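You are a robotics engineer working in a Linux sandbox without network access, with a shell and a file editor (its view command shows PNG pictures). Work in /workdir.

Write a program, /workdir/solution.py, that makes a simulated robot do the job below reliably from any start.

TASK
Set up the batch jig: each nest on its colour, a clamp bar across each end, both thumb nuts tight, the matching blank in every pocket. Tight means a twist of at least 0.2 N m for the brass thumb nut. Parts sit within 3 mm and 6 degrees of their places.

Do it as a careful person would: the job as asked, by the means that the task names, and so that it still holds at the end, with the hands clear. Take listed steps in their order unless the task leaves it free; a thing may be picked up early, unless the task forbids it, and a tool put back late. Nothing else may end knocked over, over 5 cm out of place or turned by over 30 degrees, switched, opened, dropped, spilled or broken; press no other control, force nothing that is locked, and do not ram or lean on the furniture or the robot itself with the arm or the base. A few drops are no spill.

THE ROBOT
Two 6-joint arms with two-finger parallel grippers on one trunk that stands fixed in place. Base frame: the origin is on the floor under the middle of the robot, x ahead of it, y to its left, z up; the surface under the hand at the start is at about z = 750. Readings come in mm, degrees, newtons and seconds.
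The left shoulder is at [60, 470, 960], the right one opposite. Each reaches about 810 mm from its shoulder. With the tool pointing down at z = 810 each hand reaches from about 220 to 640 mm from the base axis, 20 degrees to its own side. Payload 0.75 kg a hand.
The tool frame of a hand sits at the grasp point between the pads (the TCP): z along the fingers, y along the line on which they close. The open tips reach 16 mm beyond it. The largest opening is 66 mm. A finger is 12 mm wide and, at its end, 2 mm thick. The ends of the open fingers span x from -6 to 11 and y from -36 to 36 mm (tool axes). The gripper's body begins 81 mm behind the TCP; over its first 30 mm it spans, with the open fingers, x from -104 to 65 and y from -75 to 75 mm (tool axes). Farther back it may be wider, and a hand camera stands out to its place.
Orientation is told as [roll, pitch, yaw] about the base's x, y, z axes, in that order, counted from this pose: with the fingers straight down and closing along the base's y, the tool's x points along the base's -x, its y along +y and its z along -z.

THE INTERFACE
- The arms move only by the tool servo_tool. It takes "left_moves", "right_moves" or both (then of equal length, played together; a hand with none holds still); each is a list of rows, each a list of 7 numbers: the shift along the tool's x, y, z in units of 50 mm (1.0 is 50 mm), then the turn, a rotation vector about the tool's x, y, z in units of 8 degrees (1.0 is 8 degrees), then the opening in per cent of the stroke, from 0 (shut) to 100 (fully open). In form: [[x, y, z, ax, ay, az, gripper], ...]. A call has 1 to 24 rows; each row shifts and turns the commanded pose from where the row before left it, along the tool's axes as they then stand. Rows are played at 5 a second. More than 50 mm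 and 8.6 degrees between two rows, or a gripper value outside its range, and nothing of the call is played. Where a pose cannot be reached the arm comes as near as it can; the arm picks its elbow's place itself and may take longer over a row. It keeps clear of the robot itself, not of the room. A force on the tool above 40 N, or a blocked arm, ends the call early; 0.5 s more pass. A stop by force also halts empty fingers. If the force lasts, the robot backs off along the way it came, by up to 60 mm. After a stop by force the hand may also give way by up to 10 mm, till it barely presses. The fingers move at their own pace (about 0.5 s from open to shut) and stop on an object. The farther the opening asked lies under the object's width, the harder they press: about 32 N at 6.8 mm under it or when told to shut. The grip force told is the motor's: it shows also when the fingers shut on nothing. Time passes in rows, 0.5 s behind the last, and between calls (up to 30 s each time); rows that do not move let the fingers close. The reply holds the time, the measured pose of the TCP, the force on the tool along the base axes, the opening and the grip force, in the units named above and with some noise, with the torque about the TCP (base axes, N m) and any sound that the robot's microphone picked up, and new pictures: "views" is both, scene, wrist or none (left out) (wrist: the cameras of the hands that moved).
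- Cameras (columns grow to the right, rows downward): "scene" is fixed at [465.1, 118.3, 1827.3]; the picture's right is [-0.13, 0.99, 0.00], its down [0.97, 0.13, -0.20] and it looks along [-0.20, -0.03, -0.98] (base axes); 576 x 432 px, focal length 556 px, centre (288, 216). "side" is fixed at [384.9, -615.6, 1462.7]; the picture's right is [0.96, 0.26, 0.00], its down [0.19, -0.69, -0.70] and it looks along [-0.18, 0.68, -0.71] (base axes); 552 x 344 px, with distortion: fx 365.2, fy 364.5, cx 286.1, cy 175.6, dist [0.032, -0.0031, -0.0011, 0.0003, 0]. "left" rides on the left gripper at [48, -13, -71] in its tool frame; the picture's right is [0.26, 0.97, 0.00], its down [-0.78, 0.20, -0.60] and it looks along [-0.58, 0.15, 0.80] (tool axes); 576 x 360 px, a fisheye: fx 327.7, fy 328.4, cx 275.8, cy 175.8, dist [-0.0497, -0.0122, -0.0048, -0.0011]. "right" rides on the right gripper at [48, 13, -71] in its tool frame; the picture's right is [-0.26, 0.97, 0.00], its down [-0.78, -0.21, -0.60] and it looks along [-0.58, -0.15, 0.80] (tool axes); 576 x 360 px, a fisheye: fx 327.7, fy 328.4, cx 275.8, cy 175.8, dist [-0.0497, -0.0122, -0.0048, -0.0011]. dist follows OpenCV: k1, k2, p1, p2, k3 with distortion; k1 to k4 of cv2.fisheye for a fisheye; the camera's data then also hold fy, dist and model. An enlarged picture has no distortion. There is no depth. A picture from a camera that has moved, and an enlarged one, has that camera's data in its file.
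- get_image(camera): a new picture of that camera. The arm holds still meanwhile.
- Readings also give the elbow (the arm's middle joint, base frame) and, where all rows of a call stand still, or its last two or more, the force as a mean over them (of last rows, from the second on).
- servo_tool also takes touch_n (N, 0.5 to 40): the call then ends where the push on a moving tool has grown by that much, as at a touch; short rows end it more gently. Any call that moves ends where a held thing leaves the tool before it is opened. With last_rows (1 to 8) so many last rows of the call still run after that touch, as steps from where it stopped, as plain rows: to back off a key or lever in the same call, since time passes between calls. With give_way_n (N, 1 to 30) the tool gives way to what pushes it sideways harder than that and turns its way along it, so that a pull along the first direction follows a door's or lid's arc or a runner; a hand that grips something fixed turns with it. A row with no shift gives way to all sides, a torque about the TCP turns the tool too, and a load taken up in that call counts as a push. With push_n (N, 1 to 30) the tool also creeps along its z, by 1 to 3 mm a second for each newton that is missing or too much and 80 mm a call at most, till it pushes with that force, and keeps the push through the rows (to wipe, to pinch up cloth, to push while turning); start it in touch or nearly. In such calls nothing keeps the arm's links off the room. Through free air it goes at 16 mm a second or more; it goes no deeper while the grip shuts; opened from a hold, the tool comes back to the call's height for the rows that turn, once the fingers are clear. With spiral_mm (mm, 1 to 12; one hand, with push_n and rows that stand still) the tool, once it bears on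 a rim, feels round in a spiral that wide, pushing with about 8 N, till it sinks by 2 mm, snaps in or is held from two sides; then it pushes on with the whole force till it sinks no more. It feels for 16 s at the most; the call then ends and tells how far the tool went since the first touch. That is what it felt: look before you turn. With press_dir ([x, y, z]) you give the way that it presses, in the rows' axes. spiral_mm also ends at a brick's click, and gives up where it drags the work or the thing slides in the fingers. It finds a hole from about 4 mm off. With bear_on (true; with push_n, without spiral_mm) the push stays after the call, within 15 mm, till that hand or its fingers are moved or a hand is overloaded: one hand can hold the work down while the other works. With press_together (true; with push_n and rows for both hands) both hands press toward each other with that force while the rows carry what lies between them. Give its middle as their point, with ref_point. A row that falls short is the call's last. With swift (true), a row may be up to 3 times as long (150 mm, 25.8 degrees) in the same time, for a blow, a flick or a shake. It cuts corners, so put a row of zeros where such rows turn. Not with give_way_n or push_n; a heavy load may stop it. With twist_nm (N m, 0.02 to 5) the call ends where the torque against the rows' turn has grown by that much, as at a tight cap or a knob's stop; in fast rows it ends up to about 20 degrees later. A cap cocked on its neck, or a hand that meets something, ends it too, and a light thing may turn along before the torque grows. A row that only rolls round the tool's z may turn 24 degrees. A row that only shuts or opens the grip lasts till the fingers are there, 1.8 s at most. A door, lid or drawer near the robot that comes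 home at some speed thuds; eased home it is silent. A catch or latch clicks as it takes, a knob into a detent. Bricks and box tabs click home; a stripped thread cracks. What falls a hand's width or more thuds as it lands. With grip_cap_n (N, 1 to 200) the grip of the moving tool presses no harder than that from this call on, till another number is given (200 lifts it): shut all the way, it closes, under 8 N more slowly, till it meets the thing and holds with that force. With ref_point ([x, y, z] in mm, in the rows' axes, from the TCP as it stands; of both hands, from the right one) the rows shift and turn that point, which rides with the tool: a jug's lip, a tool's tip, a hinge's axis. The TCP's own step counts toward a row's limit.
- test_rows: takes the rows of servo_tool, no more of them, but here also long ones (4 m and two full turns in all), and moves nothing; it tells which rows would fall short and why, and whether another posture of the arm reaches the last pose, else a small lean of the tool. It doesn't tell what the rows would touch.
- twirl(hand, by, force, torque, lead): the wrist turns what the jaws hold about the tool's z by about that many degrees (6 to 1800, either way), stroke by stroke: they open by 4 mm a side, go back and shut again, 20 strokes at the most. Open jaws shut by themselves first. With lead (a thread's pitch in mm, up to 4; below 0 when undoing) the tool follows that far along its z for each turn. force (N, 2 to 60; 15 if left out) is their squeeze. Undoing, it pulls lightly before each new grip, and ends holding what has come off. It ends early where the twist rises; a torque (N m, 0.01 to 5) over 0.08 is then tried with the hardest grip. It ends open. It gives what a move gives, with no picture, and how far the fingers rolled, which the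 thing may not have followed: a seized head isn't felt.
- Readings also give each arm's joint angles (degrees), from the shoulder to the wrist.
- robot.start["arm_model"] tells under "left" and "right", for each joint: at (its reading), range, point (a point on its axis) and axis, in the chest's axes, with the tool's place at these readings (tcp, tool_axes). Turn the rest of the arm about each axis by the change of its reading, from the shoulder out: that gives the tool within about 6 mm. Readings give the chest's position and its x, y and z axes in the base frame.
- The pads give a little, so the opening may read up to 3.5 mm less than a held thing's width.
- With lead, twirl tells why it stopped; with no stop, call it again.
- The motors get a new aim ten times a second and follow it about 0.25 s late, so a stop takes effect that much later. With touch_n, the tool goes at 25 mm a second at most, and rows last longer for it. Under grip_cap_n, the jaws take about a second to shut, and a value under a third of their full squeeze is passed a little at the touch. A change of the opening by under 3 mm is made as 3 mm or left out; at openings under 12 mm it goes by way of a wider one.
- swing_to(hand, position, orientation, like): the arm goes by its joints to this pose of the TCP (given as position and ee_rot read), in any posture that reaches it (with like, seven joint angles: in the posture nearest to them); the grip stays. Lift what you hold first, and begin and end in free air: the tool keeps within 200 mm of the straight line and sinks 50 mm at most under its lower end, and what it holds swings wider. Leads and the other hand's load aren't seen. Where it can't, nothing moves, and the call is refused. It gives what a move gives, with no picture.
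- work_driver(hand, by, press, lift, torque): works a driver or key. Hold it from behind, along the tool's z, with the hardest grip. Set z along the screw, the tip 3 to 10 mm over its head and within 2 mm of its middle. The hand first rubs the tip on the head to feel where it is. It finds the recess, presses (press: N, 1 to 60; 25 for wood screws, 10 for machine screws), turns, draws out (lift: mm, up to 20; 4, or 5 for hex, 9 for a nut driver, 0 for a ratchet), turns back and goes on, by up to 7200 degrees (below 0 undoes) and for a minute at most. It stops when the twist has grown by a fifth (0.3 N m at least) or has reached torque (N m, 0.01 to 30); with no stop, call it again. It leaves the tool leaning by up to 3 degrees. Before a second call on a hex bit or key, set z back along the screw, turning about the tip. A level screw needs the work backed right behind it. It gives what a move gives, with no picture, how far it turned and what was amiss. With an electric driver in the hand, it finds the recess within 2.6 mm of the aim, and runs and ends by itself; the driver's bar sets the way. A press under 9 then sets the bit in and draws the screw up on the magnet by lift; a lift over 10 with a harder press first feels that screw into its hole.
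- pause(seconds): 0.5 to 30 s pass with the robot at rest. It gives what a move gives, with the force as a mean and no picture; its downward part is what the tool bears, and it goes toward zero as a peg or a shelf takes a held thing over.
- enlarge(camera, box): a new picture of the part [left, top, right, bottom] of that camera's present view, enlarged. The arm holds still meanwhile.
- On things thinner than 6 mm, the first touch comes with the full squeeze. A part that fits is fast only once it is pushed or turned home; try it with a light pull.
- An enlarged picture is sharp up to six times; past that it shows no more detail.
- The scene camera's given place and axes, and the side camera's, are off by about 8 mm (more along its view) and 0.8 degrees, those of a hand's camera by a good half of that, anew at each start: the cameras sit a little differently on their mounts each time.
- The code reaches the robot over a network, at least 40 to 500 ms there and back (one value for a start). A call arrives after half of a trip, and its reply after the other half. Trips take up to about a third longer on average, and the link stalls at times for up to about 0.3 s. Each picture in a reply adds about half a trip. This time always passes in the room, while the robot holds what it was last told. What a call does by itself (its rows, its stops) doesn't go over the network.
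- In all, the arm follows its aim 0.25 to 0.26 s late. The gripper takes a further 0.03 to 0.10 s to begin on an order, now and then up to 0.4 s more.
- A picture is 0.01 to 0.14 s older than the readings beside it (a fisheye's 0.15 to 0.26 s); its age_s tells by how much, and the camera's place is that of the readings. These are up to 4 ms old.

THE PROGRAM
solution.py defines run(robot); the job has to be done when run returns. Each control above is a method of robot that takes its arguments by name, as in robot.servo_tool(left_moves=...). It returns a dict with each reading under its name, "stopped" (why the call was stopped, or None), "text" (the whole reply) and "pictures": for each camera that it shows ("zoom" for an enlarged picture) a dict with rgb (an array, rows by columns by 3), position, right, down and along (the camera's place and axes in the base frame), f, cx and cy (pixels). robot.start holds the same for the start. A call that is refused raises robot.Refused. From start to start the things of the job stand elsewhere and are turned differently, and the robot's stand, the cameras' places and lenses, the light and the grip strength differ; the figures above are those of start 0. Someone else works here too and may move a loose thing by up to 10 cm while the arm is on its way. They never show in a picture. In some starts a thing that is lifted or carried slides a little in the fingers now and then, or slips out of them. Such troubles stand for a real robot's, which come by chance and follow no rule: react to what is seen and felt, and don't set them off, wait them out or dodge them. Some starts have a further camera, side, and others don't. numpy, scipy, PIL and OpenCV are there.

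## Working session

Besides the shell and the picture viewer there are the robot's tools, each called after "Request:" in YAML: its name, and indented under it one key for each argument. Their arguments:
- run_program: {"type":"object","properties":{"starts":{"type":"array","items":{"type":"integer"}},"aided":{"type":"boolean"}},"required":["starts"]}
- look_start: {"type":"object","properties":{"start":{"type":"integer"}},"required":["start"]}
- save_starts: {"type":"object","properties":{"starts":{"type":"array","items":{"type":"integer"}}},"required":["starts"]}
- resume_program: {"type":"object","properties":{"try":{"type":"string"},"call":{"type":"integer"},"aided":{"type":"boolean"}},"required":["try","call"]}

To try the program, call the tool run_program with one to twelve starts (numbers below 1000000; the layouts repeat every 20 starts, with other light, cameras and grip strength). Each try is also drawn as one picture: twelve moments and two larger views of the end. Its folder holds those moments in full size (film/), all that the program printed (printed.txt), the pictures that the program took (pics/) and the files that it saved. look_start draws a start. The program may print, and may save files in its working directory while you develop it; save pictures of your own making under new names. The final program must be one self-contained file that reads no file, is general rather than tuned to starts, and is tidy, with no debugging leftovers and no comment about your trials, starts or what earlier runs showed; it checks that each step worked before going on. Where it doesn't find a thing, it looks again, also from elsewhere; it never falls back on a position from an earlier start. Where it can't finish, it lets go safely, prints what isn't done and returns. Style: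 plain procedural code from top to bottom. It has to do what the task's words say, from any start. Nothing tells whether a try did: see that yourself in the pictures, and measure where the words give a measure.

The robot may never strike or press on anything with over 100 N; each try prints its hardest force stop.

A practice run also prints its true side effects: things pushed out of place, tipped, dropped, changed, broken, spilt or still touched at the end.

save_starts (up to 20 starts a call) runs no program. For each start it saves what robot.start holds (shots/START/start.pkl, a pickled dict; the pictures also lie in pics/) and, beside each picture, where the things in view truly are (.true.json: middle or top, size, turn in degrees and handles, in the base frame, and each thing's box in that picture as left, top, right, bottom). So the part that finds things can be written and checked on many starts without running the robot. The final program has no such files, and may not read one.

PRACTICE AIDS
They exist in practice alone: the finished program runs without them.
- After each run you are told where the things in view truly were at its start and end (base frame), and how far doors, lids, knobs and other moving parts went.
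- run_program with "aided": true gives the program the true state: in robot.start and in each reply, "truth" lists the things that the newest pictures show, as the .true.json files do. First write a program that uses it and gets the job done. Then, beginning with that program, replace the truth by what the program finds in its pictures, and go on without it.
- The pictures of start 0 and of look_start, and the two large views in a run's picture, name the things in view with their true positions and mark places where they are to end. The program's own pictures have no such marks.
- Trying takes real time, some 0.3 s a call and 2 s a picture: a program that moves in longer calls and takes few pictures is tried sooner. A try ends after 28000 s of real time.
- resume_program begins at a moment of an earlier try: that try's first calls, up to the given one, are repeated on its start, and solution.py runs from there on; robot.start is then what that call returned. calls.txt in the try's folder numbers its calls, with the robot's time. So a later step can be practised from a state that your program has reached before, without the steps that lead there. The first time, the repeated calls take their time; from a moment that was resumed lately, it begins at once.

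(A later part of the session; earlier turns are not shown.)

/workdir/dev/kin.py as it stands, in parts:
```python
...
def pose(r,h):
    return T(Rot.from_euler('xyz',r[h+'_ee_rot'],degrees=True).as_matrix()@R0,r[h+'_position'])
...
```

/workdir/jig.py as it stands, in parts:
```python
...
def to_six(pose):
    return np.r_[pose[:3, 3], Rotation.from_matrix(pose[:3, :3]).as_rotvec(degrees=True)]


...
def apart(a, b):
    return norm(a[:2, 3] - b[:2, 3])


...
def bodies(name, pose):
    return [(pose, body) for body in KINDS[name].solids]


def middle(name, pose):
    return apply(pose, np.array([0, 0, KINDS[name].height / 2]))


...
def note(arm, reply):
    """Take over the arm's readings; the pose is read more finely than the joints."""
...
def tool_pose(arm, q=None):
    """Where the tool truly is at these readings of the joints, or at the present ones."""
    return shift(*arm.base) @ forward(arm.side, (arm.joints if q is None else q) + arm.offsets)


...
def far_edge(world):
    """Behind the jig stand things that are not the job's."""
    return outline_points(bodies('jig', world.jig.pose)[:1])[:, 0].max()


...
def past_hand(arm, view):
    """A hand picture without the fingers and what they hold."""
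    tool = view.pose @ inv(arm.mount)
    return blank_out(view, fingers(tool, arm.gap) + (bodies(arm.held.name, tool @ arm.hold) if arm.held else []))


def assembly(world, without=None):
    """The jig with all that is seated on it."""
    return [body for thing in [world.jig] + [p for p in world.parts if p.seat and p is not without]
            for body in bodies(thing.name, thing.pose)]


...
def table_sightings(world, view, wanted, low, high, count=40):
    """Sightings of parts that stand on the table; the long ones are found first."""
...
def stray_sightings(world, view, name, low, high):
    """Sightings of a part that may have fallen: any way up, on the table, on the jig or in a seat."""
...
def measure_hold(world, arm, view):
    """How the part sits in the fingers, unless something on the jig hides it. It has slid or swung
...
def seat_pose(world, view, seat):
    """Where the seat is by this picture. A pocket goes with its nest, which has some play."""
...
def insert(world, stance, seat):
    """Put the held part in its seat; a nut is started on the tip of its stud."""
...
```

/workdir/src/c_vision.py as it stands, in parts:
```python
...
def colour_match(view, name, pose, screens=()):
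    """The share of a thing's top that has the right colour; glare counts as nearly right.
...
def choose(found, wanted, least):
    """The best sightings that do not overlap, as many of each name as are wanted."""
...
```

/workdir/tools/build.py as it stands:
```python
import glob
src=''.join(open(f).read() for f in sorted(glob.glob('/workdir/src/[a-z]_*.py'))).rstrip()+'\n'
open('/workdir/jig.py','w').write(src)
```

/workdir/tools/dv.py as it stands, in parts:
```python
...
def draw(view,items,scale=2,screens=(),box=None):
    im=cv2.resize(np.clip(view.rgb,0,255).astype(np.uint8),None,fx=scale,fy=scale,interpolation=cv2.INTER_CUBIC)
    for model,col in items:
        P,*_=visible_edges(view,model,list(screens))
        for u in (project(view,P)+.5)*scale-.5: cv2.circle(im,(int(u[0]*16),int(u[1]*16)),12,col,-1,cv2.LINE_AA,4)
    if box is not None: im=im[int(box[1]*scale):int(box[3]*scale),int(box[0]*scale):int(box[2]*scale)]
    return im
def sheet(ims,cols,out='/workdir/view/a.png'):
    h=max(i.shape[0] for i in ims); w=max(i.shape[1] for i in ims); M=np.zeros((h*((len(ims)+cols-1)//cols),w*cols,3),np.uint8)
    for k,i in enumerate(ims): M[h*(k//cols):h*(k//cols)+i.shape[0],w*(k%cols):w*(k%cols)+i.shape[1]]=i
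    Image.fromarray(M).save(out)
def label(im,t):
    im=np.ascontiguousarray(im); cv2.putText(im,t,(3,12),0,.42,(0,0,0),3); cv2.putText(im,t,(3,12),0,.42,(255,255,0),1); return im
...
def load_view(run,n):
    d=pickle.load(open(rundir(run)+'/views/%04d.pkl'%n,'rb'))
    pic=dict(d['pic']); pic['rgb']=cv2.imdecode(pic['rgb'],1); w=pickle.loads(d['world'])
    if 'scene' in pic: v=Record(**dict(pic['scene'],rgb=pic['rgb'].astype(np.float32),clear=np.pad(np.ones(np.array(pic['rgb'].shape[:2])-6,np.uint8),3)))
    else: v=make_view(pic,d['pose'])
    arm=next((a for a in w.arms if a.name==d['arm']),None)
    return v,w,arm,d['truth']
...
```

```bash
cd /workdir; cat > tools/an62.py <<'E'
# nut starts: where the nut was sideways after lowering, by the readings
import sys,re,os; sys.path.insert(0,'/workdir/tools')
from dv import *
for r in sorted(glob.glob('/workdir/runs/03[1-9]_*/log.txt')):
    run=r.split('/')[-2]; L=open(r).read().split('\n')
    if not os.path.exists(r[:-7]+'calls.pkl'): continue
    C={c[0]:c for c in pickle.load(open(r[:-7]+'calls.pkl','rb'))}
    cur=None
    for l in L:
        m=re.search(r"plan -> nut SEAT \[ ?(-?\d+).*\('(\w+)', (-?\d+), 0\)",l)
        if m: cur=dict(x=int(m[1]),lean=int(m[3]),low=[]); continue
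        if 'plan ->' in l: cur=None
        if not cur: continue
        if 'sideways ->' in l: cur['n']=int(l.split()[0]); cur['low']=[]; cur['side']=float(l.split('->')[1].split()[0])
        if 'lower ->' in l: cur['low'].append((int(l.split()[0]),float(l.split('short')[1].split()[0])))
        if 'swing ->' in l: cur['roll']=int(l.split()[0]); cur['M']=l.split(' M ')[1].split()[0]
        if 'seat_sighting' in l and 'n' in cur:
            v,w,arm,tr=load_view(run,cur['n'])
            seat=[s for s in w.seats if s.name=='nut' and abs(s.pose[0,3]-cur['x'])<1][0]
            J.measure_hold(w,arm,v); sp=J.seat_pose(w,past_hand(arm,v),seat)
            out=[]
            for n in [cur['n']]+[a for a,_ in cur['low']]+[cur['roll']]:
                if n!=cur['n']: note(arm,C[n][3])
                out.append(to_six(inv(sp)@tool_pose(arm)@arm.hold)[:3].round(1))
            print(run,cur['n'],'lean',cur['lean'],'side %.2f'%cur['side'],'->',' '.join('%.1f/z%.1f'%(norm(o[:2]),o[2]) for o in out),'M',cur['M'],'IN' if ' IN ' in l else 'OUT  <<<<<<',l.split('true')[-1] if 'true' in l else '')
            cur=None
E
python tools/an62.py
```

```text
032_start11 391 lean 8 side 0.56 -> 0.6/z13.2 0.7/z7.1 0.8/z6.2 M 0.10 IN  [490.0, -44.0] z791.0 yaw 87.0 tilt 0 
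032_start11 575 lean 8 side 0.27 -> 0.2/z12.4 0.6/z8.4 1.6/z7.5 M 0.14 IN  [490.0, -44.0] z784.0 yaw 116.0 tilt 0 
032_start12 357 lean -8 side 0.60 -> 0.6/z12.4 0.7/z7.9 1.5/z6.2 M 0.12 IN  [316.0, 64.0] z791.0 yaw -2.0 tilt 0 
032_start12 466 lean -8 side 0.46 -> 0.7/z13.9 0.6/z8.3 1.1/z6.8 M 0.13 IN  [315.0, 64.0] z784.0 yaw 33.0 tilt 0 
032_start14 279 lean 16 side 0.76 -> 0.9/z13.0 0.5/z7.1 2.5/z5.3 M 0.18 IN  [340.0, 106.0] z791.0 yaw 153.0 tilt 0 
032_start14 392 lean 0 side 0.88 -> 0.9/z13.3 0.8/z6.9 0.8/z6.7 M 0.04 IN  [340.0, 106.0] z784.0 yaw -178.0 tilt 0 
032_start16 358 lean 23 side 0.55 -> 0.5/z12.3 0.3/z7.7 4.4/z4.9 M 0.17 IN  [440.0, 274.0] z791.0 yaw 66.0 tilt 0 
032_start16 513 lean 0 side 0.37 -> 0.4/z12.8 0.2/z7.2 0.1/z6.9 M 0.08 IN  [440.0, 274.0] z784.0 yaw 92.0 tilt 0 
032_start17 279 lean 16 side 0.98 -> 1.0/z11.8 0.7/z7.5 3.0/z5.4 M 0.11 IN  [260.0, -274.0] z750.0 yaw -144.0 tilt 0 
032_start17 365 lean -8 side 0.48 -> 0.4/z12.2 0.9/z7.7 1.9/z6.4 M 0.15 IN  [279.0, 43.0] z791.0 yaw 162.0 tilt 0 
032_start5 370 lean 16 side 0.27 -> 0.3/z12.8 0.1/z7.1 2.6/z5.1 M 0.17 IN  [535.0, -46.0] z791.0 yaw -148.0 tilt 0 
032_start5 586 lean 16 side 0.45 -> 0.4/z13.0 0.3/z8.6 2.6/z6.2 M 0.13 IN  [534.0, -46.0] z784.0 yaw -116.0 tilt 0 
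034_start300 292 lean 0 side 0.91 -> 0.9/z12.4 1.5/z8.1 2.1/z8.0 M 0.08 IN  [440.0, 106.0] z791.0 yaw -131.0 tilt 0 
034_start300 397 lean 0 side 0.84 -> 0.7/z13.7 0.9/z7.5 0.8/z7.3 M 0.05 IN  [440.0, 106.0] z784.0 yaw -99.0 tilt 0 
034_start301 317 lean -23 side 0.64 -> 0.6/z13.7 0.8/z6.3 4.6/z4.2 M 0.15 IN  [440.0, 224.0] z791.0 yaw 33.0 tilt 0 
034_start301 422 lean 23 side 0.72 -> 0.7/z12.8 0.9/z7.0 4.7/z4.3 M 0.15 IN  [440.0, 224.0] z784.0 yaw 65.0 tilt 0 
034_start302 354 lean -8 side 0.76 -> 0.5/z13.2 0.4/z7.5 2.0/z6.4 M 0.14 IN  [490.0, 274.0] z791.0 yaw -122.0 tilt 0 
034_start302 473 lean 0 side 0.78 -> 0.6/z11.7 0.6/z6.3 0.7/z6.1 M 0.04 IN  [490.0, 274.0] z784.0 yaw -96.0 tilt 0 
034_start304 473 lean 0 side 0.45 -> 0.5/z13.9 0.2/z8.7 0.4/z8.5 M 0.09 IN  [390.0, 174.0] z791.0 yaw -31.0 tilt 0 
034_start304 570 lean 0 side 0.75 -> 0.8/z11.4 0.1/z7.9 0.2/z7.6 M 0.07 IN  [390.0, 174.0] z784.0 yaw -1.0 tilt 0 
034_start305 362 lean 16 side 0.13 -> 0.0/z12.6 0.4/z7.3 3.4/z5.6 M 0.14 IN  [540.0, -44.0] z791.0 yaw -118.0 tilt 0 
034_start305 590 lean 8 side 0.87 -> 0.9/z13.0 0.3/z8.2 1.4/z7.2 M 0.12 IN  [540.0, -44.0] z784.0 yaw -96.0 tilt 0 
034_start306 366 lean 8 side 0.68 -> 0.7/z13.7 0.5/z7.2 2.4/z6.2 M 0.11 IN  [356.0, -192.0] z750.0 yaw -21.0 tilt 0 
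034_start306 464 lean 23 side 0.68 -> 0.6/z12.7 0.7/z7.6 5.2/z4.8 M 0.20 IN  [385.0, 113.0] z791.0 yaw 40.0 tilt 0 
034_start307 386 lean 0 side 0.71 -> 0.7/z12.9 0.5/z8.1 0.6/z7.9 M 0.06 IN  [440.0, 123.0] z791.0 yaw -153.0 tilt 0 
034_start307 482 lean 0 side 0.68 -> 0.7/z13.2 0.3/z6.5 0.2/z6.5 M 0.09 IN  [439.0, 123.0] z784.0 yaw -125.0 tilt 0 
034_start309 367 lean 29 side 1.29 -> 1.4/z10.4 0.8/z8.6 4.0/z8.7 M 0.06 OUT  <<<<<<  [394.0, -221.0] z744.0 yaw -133.0 tilt 90 
034_start309 597 lean -29 side 0.46 -> 0.4/z7.9 0.5/z7.7 2.9/z6.2 M 0.22 IN  [394.0, -221.0] z744.0 yaw -133.0 tilt 90 
034_start310 304 lean 8 side 0.44 -> 0.2/z13.2 0.1/z7.4 1.3/z6.3 M 0.12 IN  [390.0, 174.0] z791.0 yaw -147.0 tilt 0 
034_start310 391 lean 0 side 0.93 -> 0.8/z12.5 1.0/z6.7 0.9/z6.4 M 0.07 IN  [390.0, 174.0] z784.0 yaw -110.0 tilt 0 
034_start313 293 lean 8 side 0.68 -> 0.5/z12.1 0.5/z6.4 1.2/z5.6 M 0.14 IN  [440.0, 6.0] z791.0 yaw 48.0 tilt 0 
034_start313 430 lean 0 side 0.68 -> 0.6/z11.8 0.6/z7.1 0.3/z6.7 M 0.02 IN  [440.0, 6.0] z784.0 yaw 85.0 tilt 0 
034_start315 344 lean 0 side 0.58 -> 0.4/z12.7 0.3/z7.6 0.3/z7.5 M 0.12 IN  [490.0, 274.0] z791.0 yaw -149.0 tilt 0 
034_start315 460 lean 0 side 0.55 -> 0.6/z13.6 0.9/z7.8 0.8/z7.6 M 0.07 IN  [490.0, 274.0] z784.0 yaw -121.0 tilt 0 
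034_start319 365 lean 29 side 0.37 -> 0.3/z13.7 0.3/z9.0 5.1/z5.9 M 0.19 IN  [490.0, 74.0] z791.0 yaw 112.0 tilt 0 
034_start319 459 lean 0 side 1.00 -> 0.9/z11.1 0.9/z8.0 0.7/z7.9 M 0.09 IN  [490.0, 74.0] z784.0 yaw 147.0 tilt 0 
```

```bash
cd /workdir; grep -ln "nut" dev/e*.py; for f in dev/e1[2-8].py; do echo "== $f"; head -c 900 $f; echo; done; ls runs | awk -F_ '{print $1}' | uniq -c | tr '\n' ' '
```

```text
dev/e12.py
dev/e13.py
dev/e14.py
dev/e7.py
dev/e8.py
== dev/e12.py
def run(robot):
    e=Exp2(robot); h='right'
    try:
        sync(e,h); e.grip(h,100)
        approach(e,h,down([394,-7,825],90),n=1); e.zoom(h,[170,0,420,250]); e.grip(h,0)
        approach(e,h,down([394,-7,816],90))
        for k in range(7):
            down_by(e,h,5); e.say(h,'press'); print(near(e.pic(h),'seal',(394,-7)))
        down_by(e,h,-100); e.grip(h,100); print(near(e.pic(h),'seal',(394,-7)))
        pick(e,h,'nut',(314,-258),0,0,10,75)
        M=down([440,-44,823],0); e.tgo(h,up(50,M)); lead=approach(e,h,M)
        for k in range(2):
            t=near(e.pic(h,'over nut'),'nut',(440,-44)); print(t); M=T(p=np.array([440,-44,806])-t[0])@M; lead=approach(e,h,M,lead)
        for k in range(3): down_by(e,h,3); e.say(h,'down'); print(near(e.pic(h,'on stud'),'nut',(440,-44)))
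    finally: e.save()

== dev/e13.py
def roll(e,h,a,g,step=24,**k):
    n=int(np.ceil(abs(a)/step)); M=e.cmd[h]; q=joints(e.r,h)[5]
    e.play(h,[M@T(rz(a*(i+1)/n)) for i in range(n)],g,**k)
    if e.r['stopped']: e.cmd[h]=M@T(rz((joints(e.r,h)[5]-q)*SG[h]))
def run(robot):
    e=Exp2(robot); h='right'; np.set_printoptions(precision=2)
    try:
        e.g[h]=0; A=pose(e.r,h); swing(e,h,ik(h,A)+[-.2,-.5,-.2,0,0,0]); e.say(h,'synced'); turned=0; z0=A[2,3]
        for k in range(12):
            q=joints(e.r,h)[5]; roll(e,h,160-q,0,twist_nm=.15,grip_cap_n=15); st=e.r['stopped']; turned+=joints(e.r,h)[5]-q
            e.say(h,'turned'); r=e.pic(h,'turn'); print('   ',turned,e.r[h+'_moment'],joints(e.r,h),near(r,'nut',(440,-44)),truth(r,'plate'))
            if st: break
            e.grip(h,60); 
            dz=pose(e.r,h)[2,3]-(z0-turned/360*1.25)
            if abs(dz)>1: down_by(e,h,dz)
            roll(e,h,-320,60,twist_nm
== dev/e14.py
def run(robot):
    e=Exp2(robot); h='right'; np.set_printoptions(precision=2)
    try:
        e.grip(h,80); M=down([439,-45,809],0); q5=joints(e.r,h)[5]; M=M@T(rz(q5-ik(h,read_of(h,M))[5]))
        lead=approach(e,h,up(0,M)); q=ik(h,e.cmd[h])+[0,-.5,0,0,0,0]; swing(e,h,q); e.say(h,'ready')
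        e.grip(h,0,grip_cap_n=200); e.say(h,'grip')
        for a in [40,20]+[4]*22:
            q[5]+=a; swing(e,h,q); r=e.pic(h,'turn'); print('   ',e.r[h+'_moment'],joints(e.r,h)[5],'%.2f'%(q[5]-joints(e.r,h)[5]),e.now(h)[:3,3],e.r[h+'_finger_gap'],near(r,'nut',(440,-44))[1],truth(r,'plate')[0][:2],txt(e.r))
            if e.r[h+'_finger_gap']<20: break
    finally: e.save()

== dev/e15.py
def run(robot):
    e=Exp2(robot); h='right'
    e.go('left',down([250,500,1050]))
    S=robot.start['pictures']['scene']
    for tag,R in (('xz',np.array([[0,0,1],[1,0,0],[0,1,0.]])),('yz',np.array([[0,0,1],[0,-1,0],[1,0,0.]])),('yz2',np.array([[0,0,1],[0,1,0],[-1,0,0.]]))):
        M=T(rz(60)@R,[520,0,880]); q=ik(h,read_of(h,M)); print(q)
        e.go(h,up(100,e.cmd[h])); 
        try: swing(e,h,q)
        except robot.Refused as x: print(x); continue
        for g in (100,40):
            e.grip(h,g); c=ap(inv(campose(S)),(M@T(p=(0,0,-70)))[:3,3]); u,v=project(S,c)
            e.zoom('scene',[int(u-100),int(v-75),int(u+100),int(v+75)],tag); e.log[-1][3]['M']=e.now(h)
    e.save()

== dev/e16.py
def run(robot):
    out={'start':robot.start}
    for h in SG:
        M=down([160,-580*SG[h],1060],-SG[h]*45)
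        q=ik(h,M)
        r=robot.swing_to(hand=h,position=[float(v) for v in M[:3,3]],orientation=[float(v) for v in Rot.from_matrix(M[:3,:3]@R0).as_euler('xyz',degrees=True)],like=[float(v) for v in np.insert(q,2,0)])
    r=robot.get_image(camera='scene'); d=r['pictures']['scene']; out['scene']=r
    C=campose(d)
    G=np.array([[x,y,760.] for x in np.arange(170,700,10) for y in np.arange(-640,641,10)])
    X=(G-C[:3,3])@C[:3,:3]; u=X[:,:2]/X[:,2:]*d['f']+[d['cx'],d['cy']]
    H,W=d['rgb'].shape[:2]
    lo=np.maximum(u.min(0),0); hi=np.minimum(u.max(0),[W,H]); size=np.array([W,H])/3
    n=np.ceil((hi-lo)/size).astype(int); out['tiles']=[]
    for a in np.linspace(lo[0],hi[0]-size[0],n[0]):
        for b in np.linspace(lo[1],hi[1]-size[1],n[1]):
            if ((u>[a,b])&(u<[a,
== dev/e17.py
import sys; sys.path.insert(0,'/workdir')
from jig import *
import re
def rows_to(a,b,g):
    d=to_six(inv(a)@b); return [*(d[:3]/50),*(d[3:]/8),g]
def run(robot):
    arm=make_arm(robot,'right',1); 
    for gap in (32,0):
      set_gap(arm,gap); here=tool_pose(arm); hp=hand_points(gap)
      for y,z,yaw,lean,roll in [(-247,767.5,*c) for c in [(90,0,0),(90,10,0),(90,20,0),(90,35,0),(90,0,10),(90,0,-10),(0,0,0),(180,0,0),(0,15,0),(0,35,0),(180,-15,0),(180,-35,0),(45,0,0),(104,0,0),(135,0,0)]]+[(-247,zz,90,0,0) for zz in (750,755,760,785,800,820,840,850)]:
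        g=min(1.5*gap+.7,100)
        P=lambda x,zz=z: shift(x,y,zz)@turn('z',yaw)@turn('y',-lean)@turn('x',roll)@DOWN
        xs=np.arange(330,170,-8.)
        poses=[here,P(340,900),P(340)]+[P(x) for x in xs]
        rows=[rows_to(a,b,g) for a,b in zip(poses,poses[1:])]
        try: r=robot.test_rows(right_moves=[[float(v) for v in r] 
== dev/e18.py
import sys; sys.path.insert(0,'/workdir/tools')
import wrap; from wrap import J, log, S, true_near
import numpy as np
from jig import *
ins0=J.insert; cnt=[0]
def tz(arm,pose):
    arm.robot.get_image(camera=arm.name); return true_near('seal',pose)
def insert(world,stance,seat):
    if seat.name!='seal': return ins0(world,stance,seat)
    arm,part=stance.arm,stance.arm.held; mode=cnt[0]%3; cnt[0]+=1
    J.travel(world,arm,raised(arm,stance.joints,HOVER+4))
    tool=J.line_up(world,arm,seat,stance.pose,shift()); home=tool@arm.hold
    for z in (6,2,-1.5): r=J.lower(arm,shift(z=z)@tool); log('z',z,tz(arm,home))
    if tool_pose(arm)[2,3]>tool[2,3]+6:
        tool=J.feel_for_pocket(arm,tool); log('spiral',tz(arm,home)); J.lower(arm,shift(z=-1.5)@tool); log(tz(arm,home))
    log('MODE',mode)
    if mode==0:
        for z in (-5,-9,-13,-17,-21): J.lower(arm,shift(z=z)@tool); log('press',z,tz(
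      1 002       1 003       1 004       3 005       1 006       1 007       1 008       1 009       1 010       1 011       1 012       1 013       1 014       1 015       1 016       1 017       1 018       1 019      10 020      10 021       1 022       1 023       1 024       4 025      10 026       1 027       1 028      10 029       2 030       4 031       6 032       2 033      12 034 
```

```bash
cd /workdir; python - <<'E'
import pickle
C={c[0]:c for c in pickle.load(open('runs/034_start309/calls.pkl','rb'))}
for n in range(365,375):
    c=C[n]; r=c[3]
    print(n,c[1],r.get('right_position'),r.get('right_ee_rot'),r.get('right_wrist_force'),r.get('right_moment'),r.get('right_finger_gap'))
    for t in r.get('truth',[]):
        if 'nut' in t['name']: print('     ',t['centre'],t['foot_top_z'],t['yaw'],t['tilt'])
print(C[369][3].keys())
E
```

```text
365 swing_to [483.0, 53.7, 820.8] [1.8, -30.3, 55.8] [0.1, 0.3, -0.1] [-0.06, 0.06, -0.01] 24.8
      [489.0, 56.0, 808.0] [797.0, 818.0] -92.0 1
366 pause [483.3, 52.4, 817.6] [1.6, -30.0, 55.8] [-2.1, -1.8, 0.8] [0.04, -0.04, 0.0] 24.8
      [489.0, 55.0, 805.0] [794.0, 815.0] -92.0 0
367 get_image None None None None None
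      [489.0, 55.0, 805.0] [794.0, 815.0] -92.0 0
368 swing_to [485.0, 53.1, 815.8] [1.5, -30.4, 55.8] [-4.8, -6.4, 5.8] [-0.05, 0.06, 0.02] 24.5
      [491.0, 57.0, 803.0] [791.0, 816.0] -99.0 7
369 swing_to [490.8, 49.6, 815.1] [23.6, -20.5, 6.9] [0.0, -2.1, 4.4] [-0.03, 0.01, 0.07] 24.5
      [497.0, 53.0, 803.0] [787.0, 818.0] -142.0 21
370 servo_tool [489.4, 48.9, 810.5] [23.4, -19.9, 6.8] [-1.9, -1.0, 0.8] [0.01, -0.07, 0.05] 31.3
      [531.0, -67.0, 763.0] [743.0, 783.0] 55.0 74
371 swing_to [489.6, 48.7, 813.1] [23.1, -19.7, 6.7] [-0.7, 0.6, -1.8] [-0.03, -0.04, 0.04] 31.3
      [425.0, -191.0, 763.0] [745.0, 781.0] 45.0 90
372 swing_to [489.2, 49.2, 849.0] [23.3, -19.8, 6.7] [0.2, 1.0, -1.4] [0.0, -0.04, 0.01] 31.3
      [394.0, -221.0, 763.0] [744.0, 781.0] -133.0 90
373 pause [489.2, 49.4, 849.7] [23.3, -19.8, 6.7] [1.1, 1.5, -1.5] [0.05, -0.01, 0.02] 31.3
      [394.0, -221.0, 763.0] [744.0, 781.0] -133.0 90
374 get_image None None None None None
      [394.0, -221.0, 763.0] [744.0, 781.0] -133.0 90
dict_keys(['stopped', 'text', 'clock', 'left_position', 'left_ee_rot', 'left_wrist_force', 'left_moment', 'left_finger_gap', 'left_grip_force', 'left_joint angles', 'left_elbow', 'right_position', 'right_ee_rot', 'right_wrist_force', 'right_moment', 'right_finger_gap', 'right_grip_force', 'right_joint angles', 'right_elbow', 'chest position', 'chest axes', 'truth', 'real'])
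```

```bash
cd /workdir; cat > tools/an63.py <<'E'
import sys,re,os,glob,pickle,numpy as np
for r in sorted(glob.glob('/workdir/runs/03[1-9]_*/log.txt')):
    run=r.split('/')[-2]; L=open(r).read().split('\n')
    if not os.path.exists(r[:-7]+'calls.pkl'): continue
    C={c[0]:c for c in pickle.load(open(r[:-7]+'calls.pkl','rb'))}
    cur=None
    for l in L:
        m=re.search(r"plan -> nut SEAT \[ ?(-?\d+).*\('(\w+)', (-?\d+), 0\)",l)
        if m: cur=dict(x=int(m[1]),lean=int(m[3]),arm=m[2]); continue
        if 'plan ->' in l: cur=None
        if not cur: continue
        if 'sideways ->' in l: cur['n']=int(l.split()[0])
        if 'seat_sighting' in l and 'n' in cur:
            out=[]
            for n in range(cur['n'],cur['n']+4):
                R=C[n][3]; ts=[t for t in R.get('truth',[]) if 'nut' in t['name']]
                if not ts: out.append('-'); continue
                t=ts[0]; out.append('%s z%s y%s t%s'%([int(v) for v in t['centre'][:2]],int(t['foot_top_z'][0]),int(t['yaw']),t['tilt']))
            print(run,cur['n'],'lean',cur['lean'],' | '.join(out)); cur=None
E
python tools/an63.py
```

```text
032_start11 391 lean 8 [490, -45] z797 y132 t0 | [490, -44] z791 y132 t0 | [490, -44] z791 y87 t0 | [490, -44] z791 y87 t0
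032_start11 575 lean 8 [490, -44] z784 y116 t0 | [490, -44] z784 y116 t0 | [490, -44] z784 y116 t0 | [490, -44] z784 y116 t0
032_start12 357 lean -8 [315, 64] z796 y44 t1 | [316, 64] z791 y44 t0 | [316, 64] z791 y-2 t0 | [316, 64] z791 y-2 t0
032_start12 466 lean -8 [315, 64] z784 y33 t0 | [315, 64] z784 y33 t0 | [315, 64] z784 y33 t0 | [315, 64] z784 y33 t0
032_start14 279 lean 16 [338, 106] z798 y-166 t1 | [340, 106] z791 y-163 t0 | [340, 106] z791 y154 t0 | [340, 106] z791 y153 t0
032_start14 392 lean 0 [340, 106] z784 y-178 t0 | [340, 106] z784 y-178 t0 | [340, 106] z784 y-178 t0 | [340, 106] z784 y-178 t0
032_start16 358 lean 23 [440, 274] z796 y103 t0 | [440, 274] z791 y103 t0 | [440, 274] z791 y66 t0 | [440, 274] z791 y66 t0
032_start16 513 lean 0 [440, 274] z784 y92 t0 | [440, 274] z784 y92 t0 | [440, 274] z784 y92 t0 | [440, 274] z784 y92 t0
032_start17 279 lean 16 [260, -274] z750 y-144 t0 | [260, -274] z750 y-144 t0 | [260, -274] z750 y-144 t0 | [260, -274] z750 y-144 t0
032_start17 365 lean -8 [278, 43] z796 y-165 t0 | [279, 43] z791 y-158 t0 | [279, 43] z791 y162 t0 | [279, 43] z791 y162 t0
032_start5 370 lean 16 [535, -46] z797 y-105 t1 | [535, -46] z791 y-105 t0 | [535, -46] z791 y-148 t0 | [535, -46] z791 y-148 t0
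032_start5 586 lean 16 [534, -46] z784 y-116 t0 | [534, -46] z784 y-116 t0 | [534, -46] z784 y-116 t0 | [534, -46] z784 y-116 t0
034_start300 292 lean 0 [439, 106] z796 y-98 t1 | [440, 106] z791 y-86 t0 | [440, 106] z791 y-131 t0 | [440, 106] z791 y-131 t0
034_start300 397 lean 0 [440, 106] z784 y-99 t0 | [440, 106] z784 y-99 t0 | [440, 106] z784 y-99 t0 | [440, 106] z784 y-99 t0
034_start301 317 lean -23 [440, 224] z798 y80 t1 | [440, 224] z791 y79 t0 | [440, 224] z791 y34 t0 | [440, 224] z791 y33 t0
034_start301 422 lean 23 [440, 224] z784 y65 t0 | [440, 224] z784 y65 t0 | [440, 224] z784 y65 t0 | [440, 224] z784 y65 t0
034_start302 354 lean -8 [489, 273] z797 y-84 t0 | [490, 274] z791 y-83 t0 | [490, 274] z791 y-122 t0 | [490, 274] z791 y-122 t0
034_start302 473 lean 0 [490, 274] z784 y-96 t0 | [490, 274] z784 y-96 t0 | [490, 274] z784 y-96 t0 | [490, 274] z784 y-96 t0
034_start304 473 lean 0 [390, 174] z797 y13 t1 | [390, 174] z791 y14 t0 | [390, 174] z791 y-31 t0 | [390, 174] z791 y-31 t0
034_start304 570 lean 0 [390, 174] z784 y-1 t0 | [390, 174] z784 y-1 t0 | [390, 174] z784 y-1 t0 | [390, 174] z784 y-1 t0
034_start305 362 lean 16 [540, -44] z796 y-82 t1 | [540, -44] z791 y-82 t0 | [540, -44] z791 y-118 t0 | [540, -44] z791 y-118 t0
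034_start305 590 lean 8 [540, -44] z784 y-96 t0 | [540, -44] z784 y-96 t0 | [540, -44] z784 y-96 t0 | [540, -44] z784 y-96 t0
034_start306 366 lean 8 [356, -192] z750 y-21 t0 | [356, -192] z750 y-21 t0 | [356, -192] z750 y-21 t0 | [356, -192] z750 y-21 t0
034_start306 464 lean 23 [385, 112] z797 y85 t0 | [385, 113] z791 y83 t0 | [385, 113] z791 y40 t0 | [385, 113] z791 y40 t0
034_start307 386 lean 0 [438, 123] z796 y-109 t0 | [440, 123] z791 y-109 t0 | [440, 123] z791 y-153 t0 | [440, 123] z791 y-153 t0
034_start307 482 lean 0 [439, 123] z784 y-125 t0 | [439, 123] z784 y-125 t0 | [439, 123] z784 y-125 t0 | [439, 123] z784 y-125 t0
034_start309 367 lean 29 [489, 55] z794 y-92 t0 | [491, 57] z791 y-99 t7 | [497, 53] z787 y-142 t21 | [531, -67] z743 y55 t74
034_start309 597 lean -29 [394, -221] z744 y-133 t90 | [394, -221] z744 y-133 t90 | [394, -221] z744 y-133 t90 | [394, -221] z744 y-133 t90
034_start310 304 lean 8 [390, 174] z797 y-99 t1 | [390, 174] z791 y-100 t0 | [390, 174] z791 y-146 t0 | [390, 174] z791 y-147 t0
034_start310 391 lean 0 [390, 174] z784 y-110 t0 | [390, 174] z784 y-110 t0 | [390, 174] z784 y-110 t0 | [390, 174] z784 y-110 t0
034_start313 293 lean 8 [440, 5] z797 y96 t0 | [440, 6] z791 y96 t0 | [440, 6] z791 y48 t0 | [440, 6] z791 y47 t0
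034_start313 430 lean 0 [440, 6] z784 y85 t0 | [440, 6] z784 y85 t0 | [440, 6] z784 y85 t0 | [440, 6] z784 y85 t0
034_start315 344 lean 0 [491, 274] z796 y-105 t1 | [490, 274] z791 y-105 t0 | [490, 274] z791 y-149 t0 | [490, 274] z791 y-149 t0
034_start315 460 lean 0 [490, 274] z784 y-121 t0 | [490, 274] z784 y-121 t0 | [490, 274] z784 y-121 t0 | [490, 274] z784 y-121 t0
034_start319 365 lean 29 [491, 74] z796 y163 t1 | [490, 74] z791 y161 t0 | [490, 74] z791 y113 t0 | [490, 74] z791 y112 t0
034_start319 459 lean 0 [490, 74] z784 y147 t0 | [490, 74] z784 y147 t0 | [490, 74] z784 y147 t0 | [490, 74] z784 y147 t0
```

```bash
cd /workdir; cat > tools/an64.py <<'E'
import re,glob,numpy as np
rows=[]
for r in sorted(glob.glob('/workdir/runs/03[2-9]_*/log.txt')):
    cur=None
    for l in open(r):
        m=re.search(r" pick (\S+(?: nest)?) \[.*\('(\w+)', (-?\d+), (-?\d+)\)",l)
        if m: cur=dict(run=r.split('/')[-2],n=l.split()[0],name=m[1],lean=int(m[3])); continue
        if not cur: continue
        m=re.search(r"locate -> True \[(.*?)\]",l)
        if m: cur['z']=float(m[1].split()[2])-750
        m=re.search(r"lower -> short (\S+) drift \[(.*?)\]",l)
        if m and 'short' not in cur: cur['short']=float(m[1]); cur['drift']=np.hypot(*map(float,m[2].split()))
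        m=re.search(r"measure_hold -> change \[(.*?)\] share (\S+)",l)
        if m and 'z' in cur and m[2]!='HIDDEN':
            cur['dz']=float(m[1].split()[2]); rows.append(cur); cur=None
for name in sorted({c['name'] for c in rows}):
    R=[c for c in rows if c['name']==name and abs(c['z'])<8]
    z,dz,s=(np.array([c[k] for c in R]) for k in('z','dz','short'))
    print('%-10s n %d  z %.2f+-%.2f  dz %.2f+-%.2f corr %.2f  dz+z %.2f+-%.2f short %.2f+-%.2f  min %.1f'%(name,len(R),z.mean(),z.std(),dz.mean(),dz.std(),np.corrcoef(z,dz)[0,1],(z+dz).mean(),(z+dz).std(),s.mean(),s.std(),s.min()))
print([ (c['run'][4:],c['n'],c['name'],c['short'],round(c['drift'],1),c['dz']) for c in rows if c['short']-c['dz']<-2.2])
E
python tools/an64.py
```

```text
bar        n 36  z -0.21+-1.00  dz 0.63+-0.71 corr -0.28  dz+z 0.42+-1.05 short -0.00+-0.64  min -1.5
blue nest  n 18  z 0.44+-1.14  dz 0.01+-0.38 corr 0.27  dz+z 0.45+-1.30 short -0.05+-0.40  min -0.7
cube       n 51  z -0.08+-0.92  dz -0.39+-1.15 corr -0.18  dz+z -0.48+-1.34 short 0.06+-0.60  min -1.2
green nest n 18  z 0.84+-0.65  dz 0.09+-0.33 corr 0.04  dz+z 0.93+-0.74 short 0.17+-0.37  min -0.8
hexagon    n 52  z 0.18+-1.19  dz -0.09+-0.96 corr -0.62  dz+z 0.09+-0.97 short -0.41+-0.74  min -3.1
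nut        n 38  z -0.03+-0.98  dz 0.36+-0.64 corr 0.03  dz+z 0.33+-1.19 short -0.29+-0.93  min -3.4
red nest   n 18  z 0.32+-0.90  dz -0.58+-2.24 corr -0.21  dz+z -0.26+-2.23 short -0.04+-0.56  min -1.2
seal       n 51  z 0.18+-0.99  dz -0.34+-1.00 corr -0.69  dz+z -0.16+-0.78 short -0.23+-0.94  min -4.2
[('start12', '441', 'nut', -3.41, np.float64(2.7), -0.03), ('start5', '708', 'hexagon', -3.12, np.float64(2.5), 0.04), ('start302', '689', 'hexagon', -0.53, np.float64(0.4), 2.02), ('start305', '1031', 'seal', -4.23, np.float64(3.6), 3.02), ('start306', '838', 'cube', -1.12, np.float64(0.6), 2.74), ('start306', '1051', 'hexagon', -0.33, np.float64(0.7), 2.76), ('start313', '496', 'hexagon', -1.19, np.float64(1.4), 1.07), ('start313', '614', 'hexagon', -1.54, np.float64(0.7), 0.68), ('start315', '431', 'nut', -3.13, np.float64(2.9), 0.46), ('start315', '754', 'seal', -1.76, np.float64(1.4), 0.53)]
```

```bash
cd /workdir; cat tools/an61.py; time python tools/an61.py
```

```text
from dv import *
import re
run='034_start309'
for l in open(rundir(run)+'/log.txt'):
    m=re.match(r"\s*(\d+).*look_closer -> \[(.*?)\]",l)
    if not m or int(m[1])>900: continue
    n=int(m[1]); spot=np.array([float(x) for x in m[2].split()])
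    v,w,arm,truth=load_view(run,n)
    off=w.jig.pose[:3,3]-[490,140,750]; c=np.array([394,-221,763.])+off
    v=past_hand(arm,v); t0=time.time()
    low, high = spot[:2] - 90, np.minimum(spot[:2] + 90, [far_edge(w) + 25, np.inf])
    F=table_sightings(w,v,['nut'],low,high,10)+stray_sightings(w,v,'nut',low,high)
    F=choose(F,['nut']*3,0.4)
    print(n,spot[:2].round(),'IN ' if (abs(c-spot)[:2]<90).all() else '   ','%.1fs'%(time.time()-t0),' | '.join('%.2f %s t%.0f h%.0f'%(f.score,(middle('nut',f.pose)-c).round(),tilt(f.pose),np.degrees(np.arctan2(f.pose[1,2],f.pose[0,2]))) for f in F))
393 [472.  47.]     4.5s 
398 [ 373. -230.] IN  2.3s 0.76 [ 1. -1.  1.] t92 h-43 | 0.72 [ -9. -30.  -2.] t0 h-75
403 [371.  65.]     3.4s 0.45 [-23. 267.  15.] t97 h-167 | 0.42 [-35. 350.  -2.] t0 h-103
408 [496. -55.]     3.1s 0.56 [183. 184.  40.] t87 h92
413 [496. 185.]     4.9s 
418 [371. -55.]     3.1s 
423 [371. 185.]     3.5s 0.52 [-33. 346.  -3.] t0 h157
428 [ 496. -175.]     3.0s 
432 [ 371. -175.] IN  2.7s 0.75 [ -9. -31.  -2.] t0 h60 | 0.69 [ 1. -2.  0.] t92 h-44 | 0.43 [ 6. 63. -2.] t0 h76
437 [496. 305.]     3.3s 0.67 [113. 465.  26.] t93 h90
441 [371. 305.]     2.2s 
446 [ 496. -295.]     2.7s 0.49 [188. -21.  48.] t98 h-91
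450 [ 371. -295.] IN  2.3s 0.68 [ -9. -29.  -2.] t0 h-111 | 0.64 [-1. -2.  7.] t93 h-42 | 0.46 [  5.   1. -18.] t2 h114
455 [496. 425.]     3.1s 
459 [371. 425.]     2.1s 
464 [ 496. -415.]     2.5s 
468 [ 371. -415.]     2.2s 0.43 [   8. -140.   -2.] t0 h-52 | 0.40 [ -80. -252.   -1.] t94 h-0
473 [496. 545.]     2.9s 
477 [371. 545.]     1.8s 
501 [ 370. -228.] IN  2.3s 0.74 [ 1. -1.  2.] t92 h-44 | 0.74 [ -9. -30.  -2.] t0 h-107
505 [ 365. -172.] IN  3.1s 0.79 [ 1. -0.  2.] t92 h-44 | 0.50 [ -9. -29.  -3.] t0 h75 | 0.48 [ 5. 67. -2.] t0 h-91
509 [ 371. -295.] IN  2.5s 0.69 [ -9. -29.  -2.] t0 h-102 | 0.65 [-2. -3. 12.] t88 h-44 | 0.49 [  5.   0. -17.] t3 h109
513 [ 496. -175.]     3.2s 
517 [ 496. -295.]     2.8s 0.46 [185. -27.  50.] t105 h-90
521 [371. -55.]     3.3s 
525 [ 371. -415.]     2.3s 0.40 [ -80. -248.    3.] t94 h-0 | 0.40 [   8. -140.   -3.] t0 h-95
529 [496. -55.]     3.2s 
533 [ 496. -415.]     2.7s 
538 [371.  65.]     3.4s 0.48 [-35. 350.  -1.] t0 h-35
542 [496.  65.]     4.3s 
546 [371. 185.]     3.4s 0.50 [-33. 346.  -3.] t0 h160
550 [496. 185.]     4.8s 
554 [371. 305.]     2.2s 
558 [496. 305.]     3.4s 
562 [371. 425.]     2.1s 
566 [496. 425.]     3.2s 
570 [371. 545.]     1.8s 0.42 [ 43. 855.  -0.] t90 h-51
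574 [496. 545.]     2.5s 
698 [ 377. -229.] IN  2.0s 0.70 [ 2. -1. -1.] t91 h-43
702 [ 371. -175.] IN  2.6s 0.64 [ 1. -1.  2.] t91 h-44 | 0.45 [ 6. 63. -2.] t0 h20
706 [ 371. -295.] IN  2.0s 0.65 [-0. -2.  6.] t90 h-42 | 0.41 [ -81. -113.   -1.] t93 h0
710 [ 496. -175.]     3.0s 
714 [ 496. -295.]     2.6s 0.45 [192. -28.  43.] t110 h-90
718 [371. -55.]     3.0s 
722 [ 371. -415.]     2.1s 0.42 [   8. -141.   -2.] t0 h-75
726 [496. -55.]     3.1s 
730 [ 496. -415.]     2.5s 
735 [371.  65.]     3.3s 0.49 [-35. 350.  -1.] t0 h-30 | 0.48 [-29. 271.  30.] t91 h106
739 [496.  65.]     4.1s 
743 [371. 185.]     3.5s 0.51 [-33. 346.  -3.] t0 h154
747 [496. 185.]     4.6s 0.45 [194. 378.  35.] t88 h-96 | 0.41 [210. 354.  39.] t89 h82
751 [371. 305.]     2.2s 
755 [496. 305.]     3.3s 0.42 [113. 464.  24.] t93 h90
759 [371. 425.]     2.1s 
763 [496. 425.]     3.0s 
767 [371. 545.]     1.9s 
771 [496. 545.]     2.6s 
795 [331. 127.]     3.3s 
799 [371. 185.]     3.5s 0.69 [-33. 348.  -3.] t0 h74
803 [371.  65.]     3.7s 0.47 [ 92. 261.  34.] t85 h-92 | 0.46 [-34. 350.  -2.] t0 h-115 | 0.40 [-23. 267.  16.] t97 h-166
807 [496. 185.]     5.1s 0.44 [ 59. 413.  51.] t87 h0 | 0.42 [ 60. 419.  23.] t88 h1
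811 [496.  65.]     4.6s 
815 [371. 305.]     2.3s 
820 [371. -55.]     3.3s 
825 [496. 305.]     3.6s 
830 [496. -55.]     3.4s 0.56 [193. 185.  31.] t87 h93
835 [371. 425.]     2.3s 0.41 [ 24. 779.   4.] t94 h156 | 0.40 [-60. 640.   3.] t86 h21
840 [ 371. -175.] IN  2.9s 0.64 [ 1. -2.  0.] t91 h-44 | 0.44 [ 6. 63. -2.] t0 h87
845 [496. 425.]     3.4s 
850 [ 496. -175.]     3.3s 0.45 [186.  -3.  21.] t13 h-121
855 [371. 545.]     1.9s 
860 [ 371. -295.] IN  2.2s 0.64 [-1. -2.  9.] t90 h-43
865 [496. 545.]     2.8s 
870 [ 496. -295.]     2.7s 0.49 [198.   6.  33.] t99 h172
874 [ 371. -415.]     2.2s 
878 [ 496. -415.]     2.6s 
real	3m45.457s
user	3m43.784s
sys	0m0.307s
```

```bash
cd /workdir; cat > tools/an65.py <<'E'
from dv import *
import re
run='034_start309'; ims=[]
for n,spot in [(437,(496,305)),(408,(496,-55)),(799,(371,185)),(830,(496,-55))]:
    v,w,arm,truth=load_view(run,n); spot=np.array([*spot,750.])
    v=past_hand(arm,v)
    low, high = spot[:2] - 90, np.minimum(spot[:2] + 90, [far_edge(w) + 25, np.inf])
    F=table_sightings(w,v,['nut'],low,high,10)+stray_sightings(w,v,'nut',low,high)
    f=choose(F,['nut'],0.4)[0]
    print(n,f.score,f.share,f.count,middle('nut',f.pose),colour_match(v,'nut',f.pose,assembly(w)),[(p.name,p.pose[:2,3].round()) for p in w.parts if apart(p.pose,f.pose)<40])
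    ims.append(label(draw(v,[(bodies('nut',f.pose),(255,0,255))],1,assembly(w)),'%d %.2f'%(n,f.score)))
sheet(ims,2)
E
python tools/an65.py
```

```text
437 0.6615894744923114 0.9588253253511759 79 [485.22 236.56 789.81] 0.4833333333333334 [('bar', array([468., 216.]))]
408 0.5484307316133205 0.579088350150711 162 [554.93 -44.97 803.5 ] 0.9117647058823529 []
799 0.5593188435666642 0.6820961506910538 65 [339.57 118.6  760.28] 0.7 [('seal', array([337., 119.]))]
830 0.5569115532803586 0.6354024433400064 163 [551.4  -44.1  802.98] 0.7941176470588235 []
```

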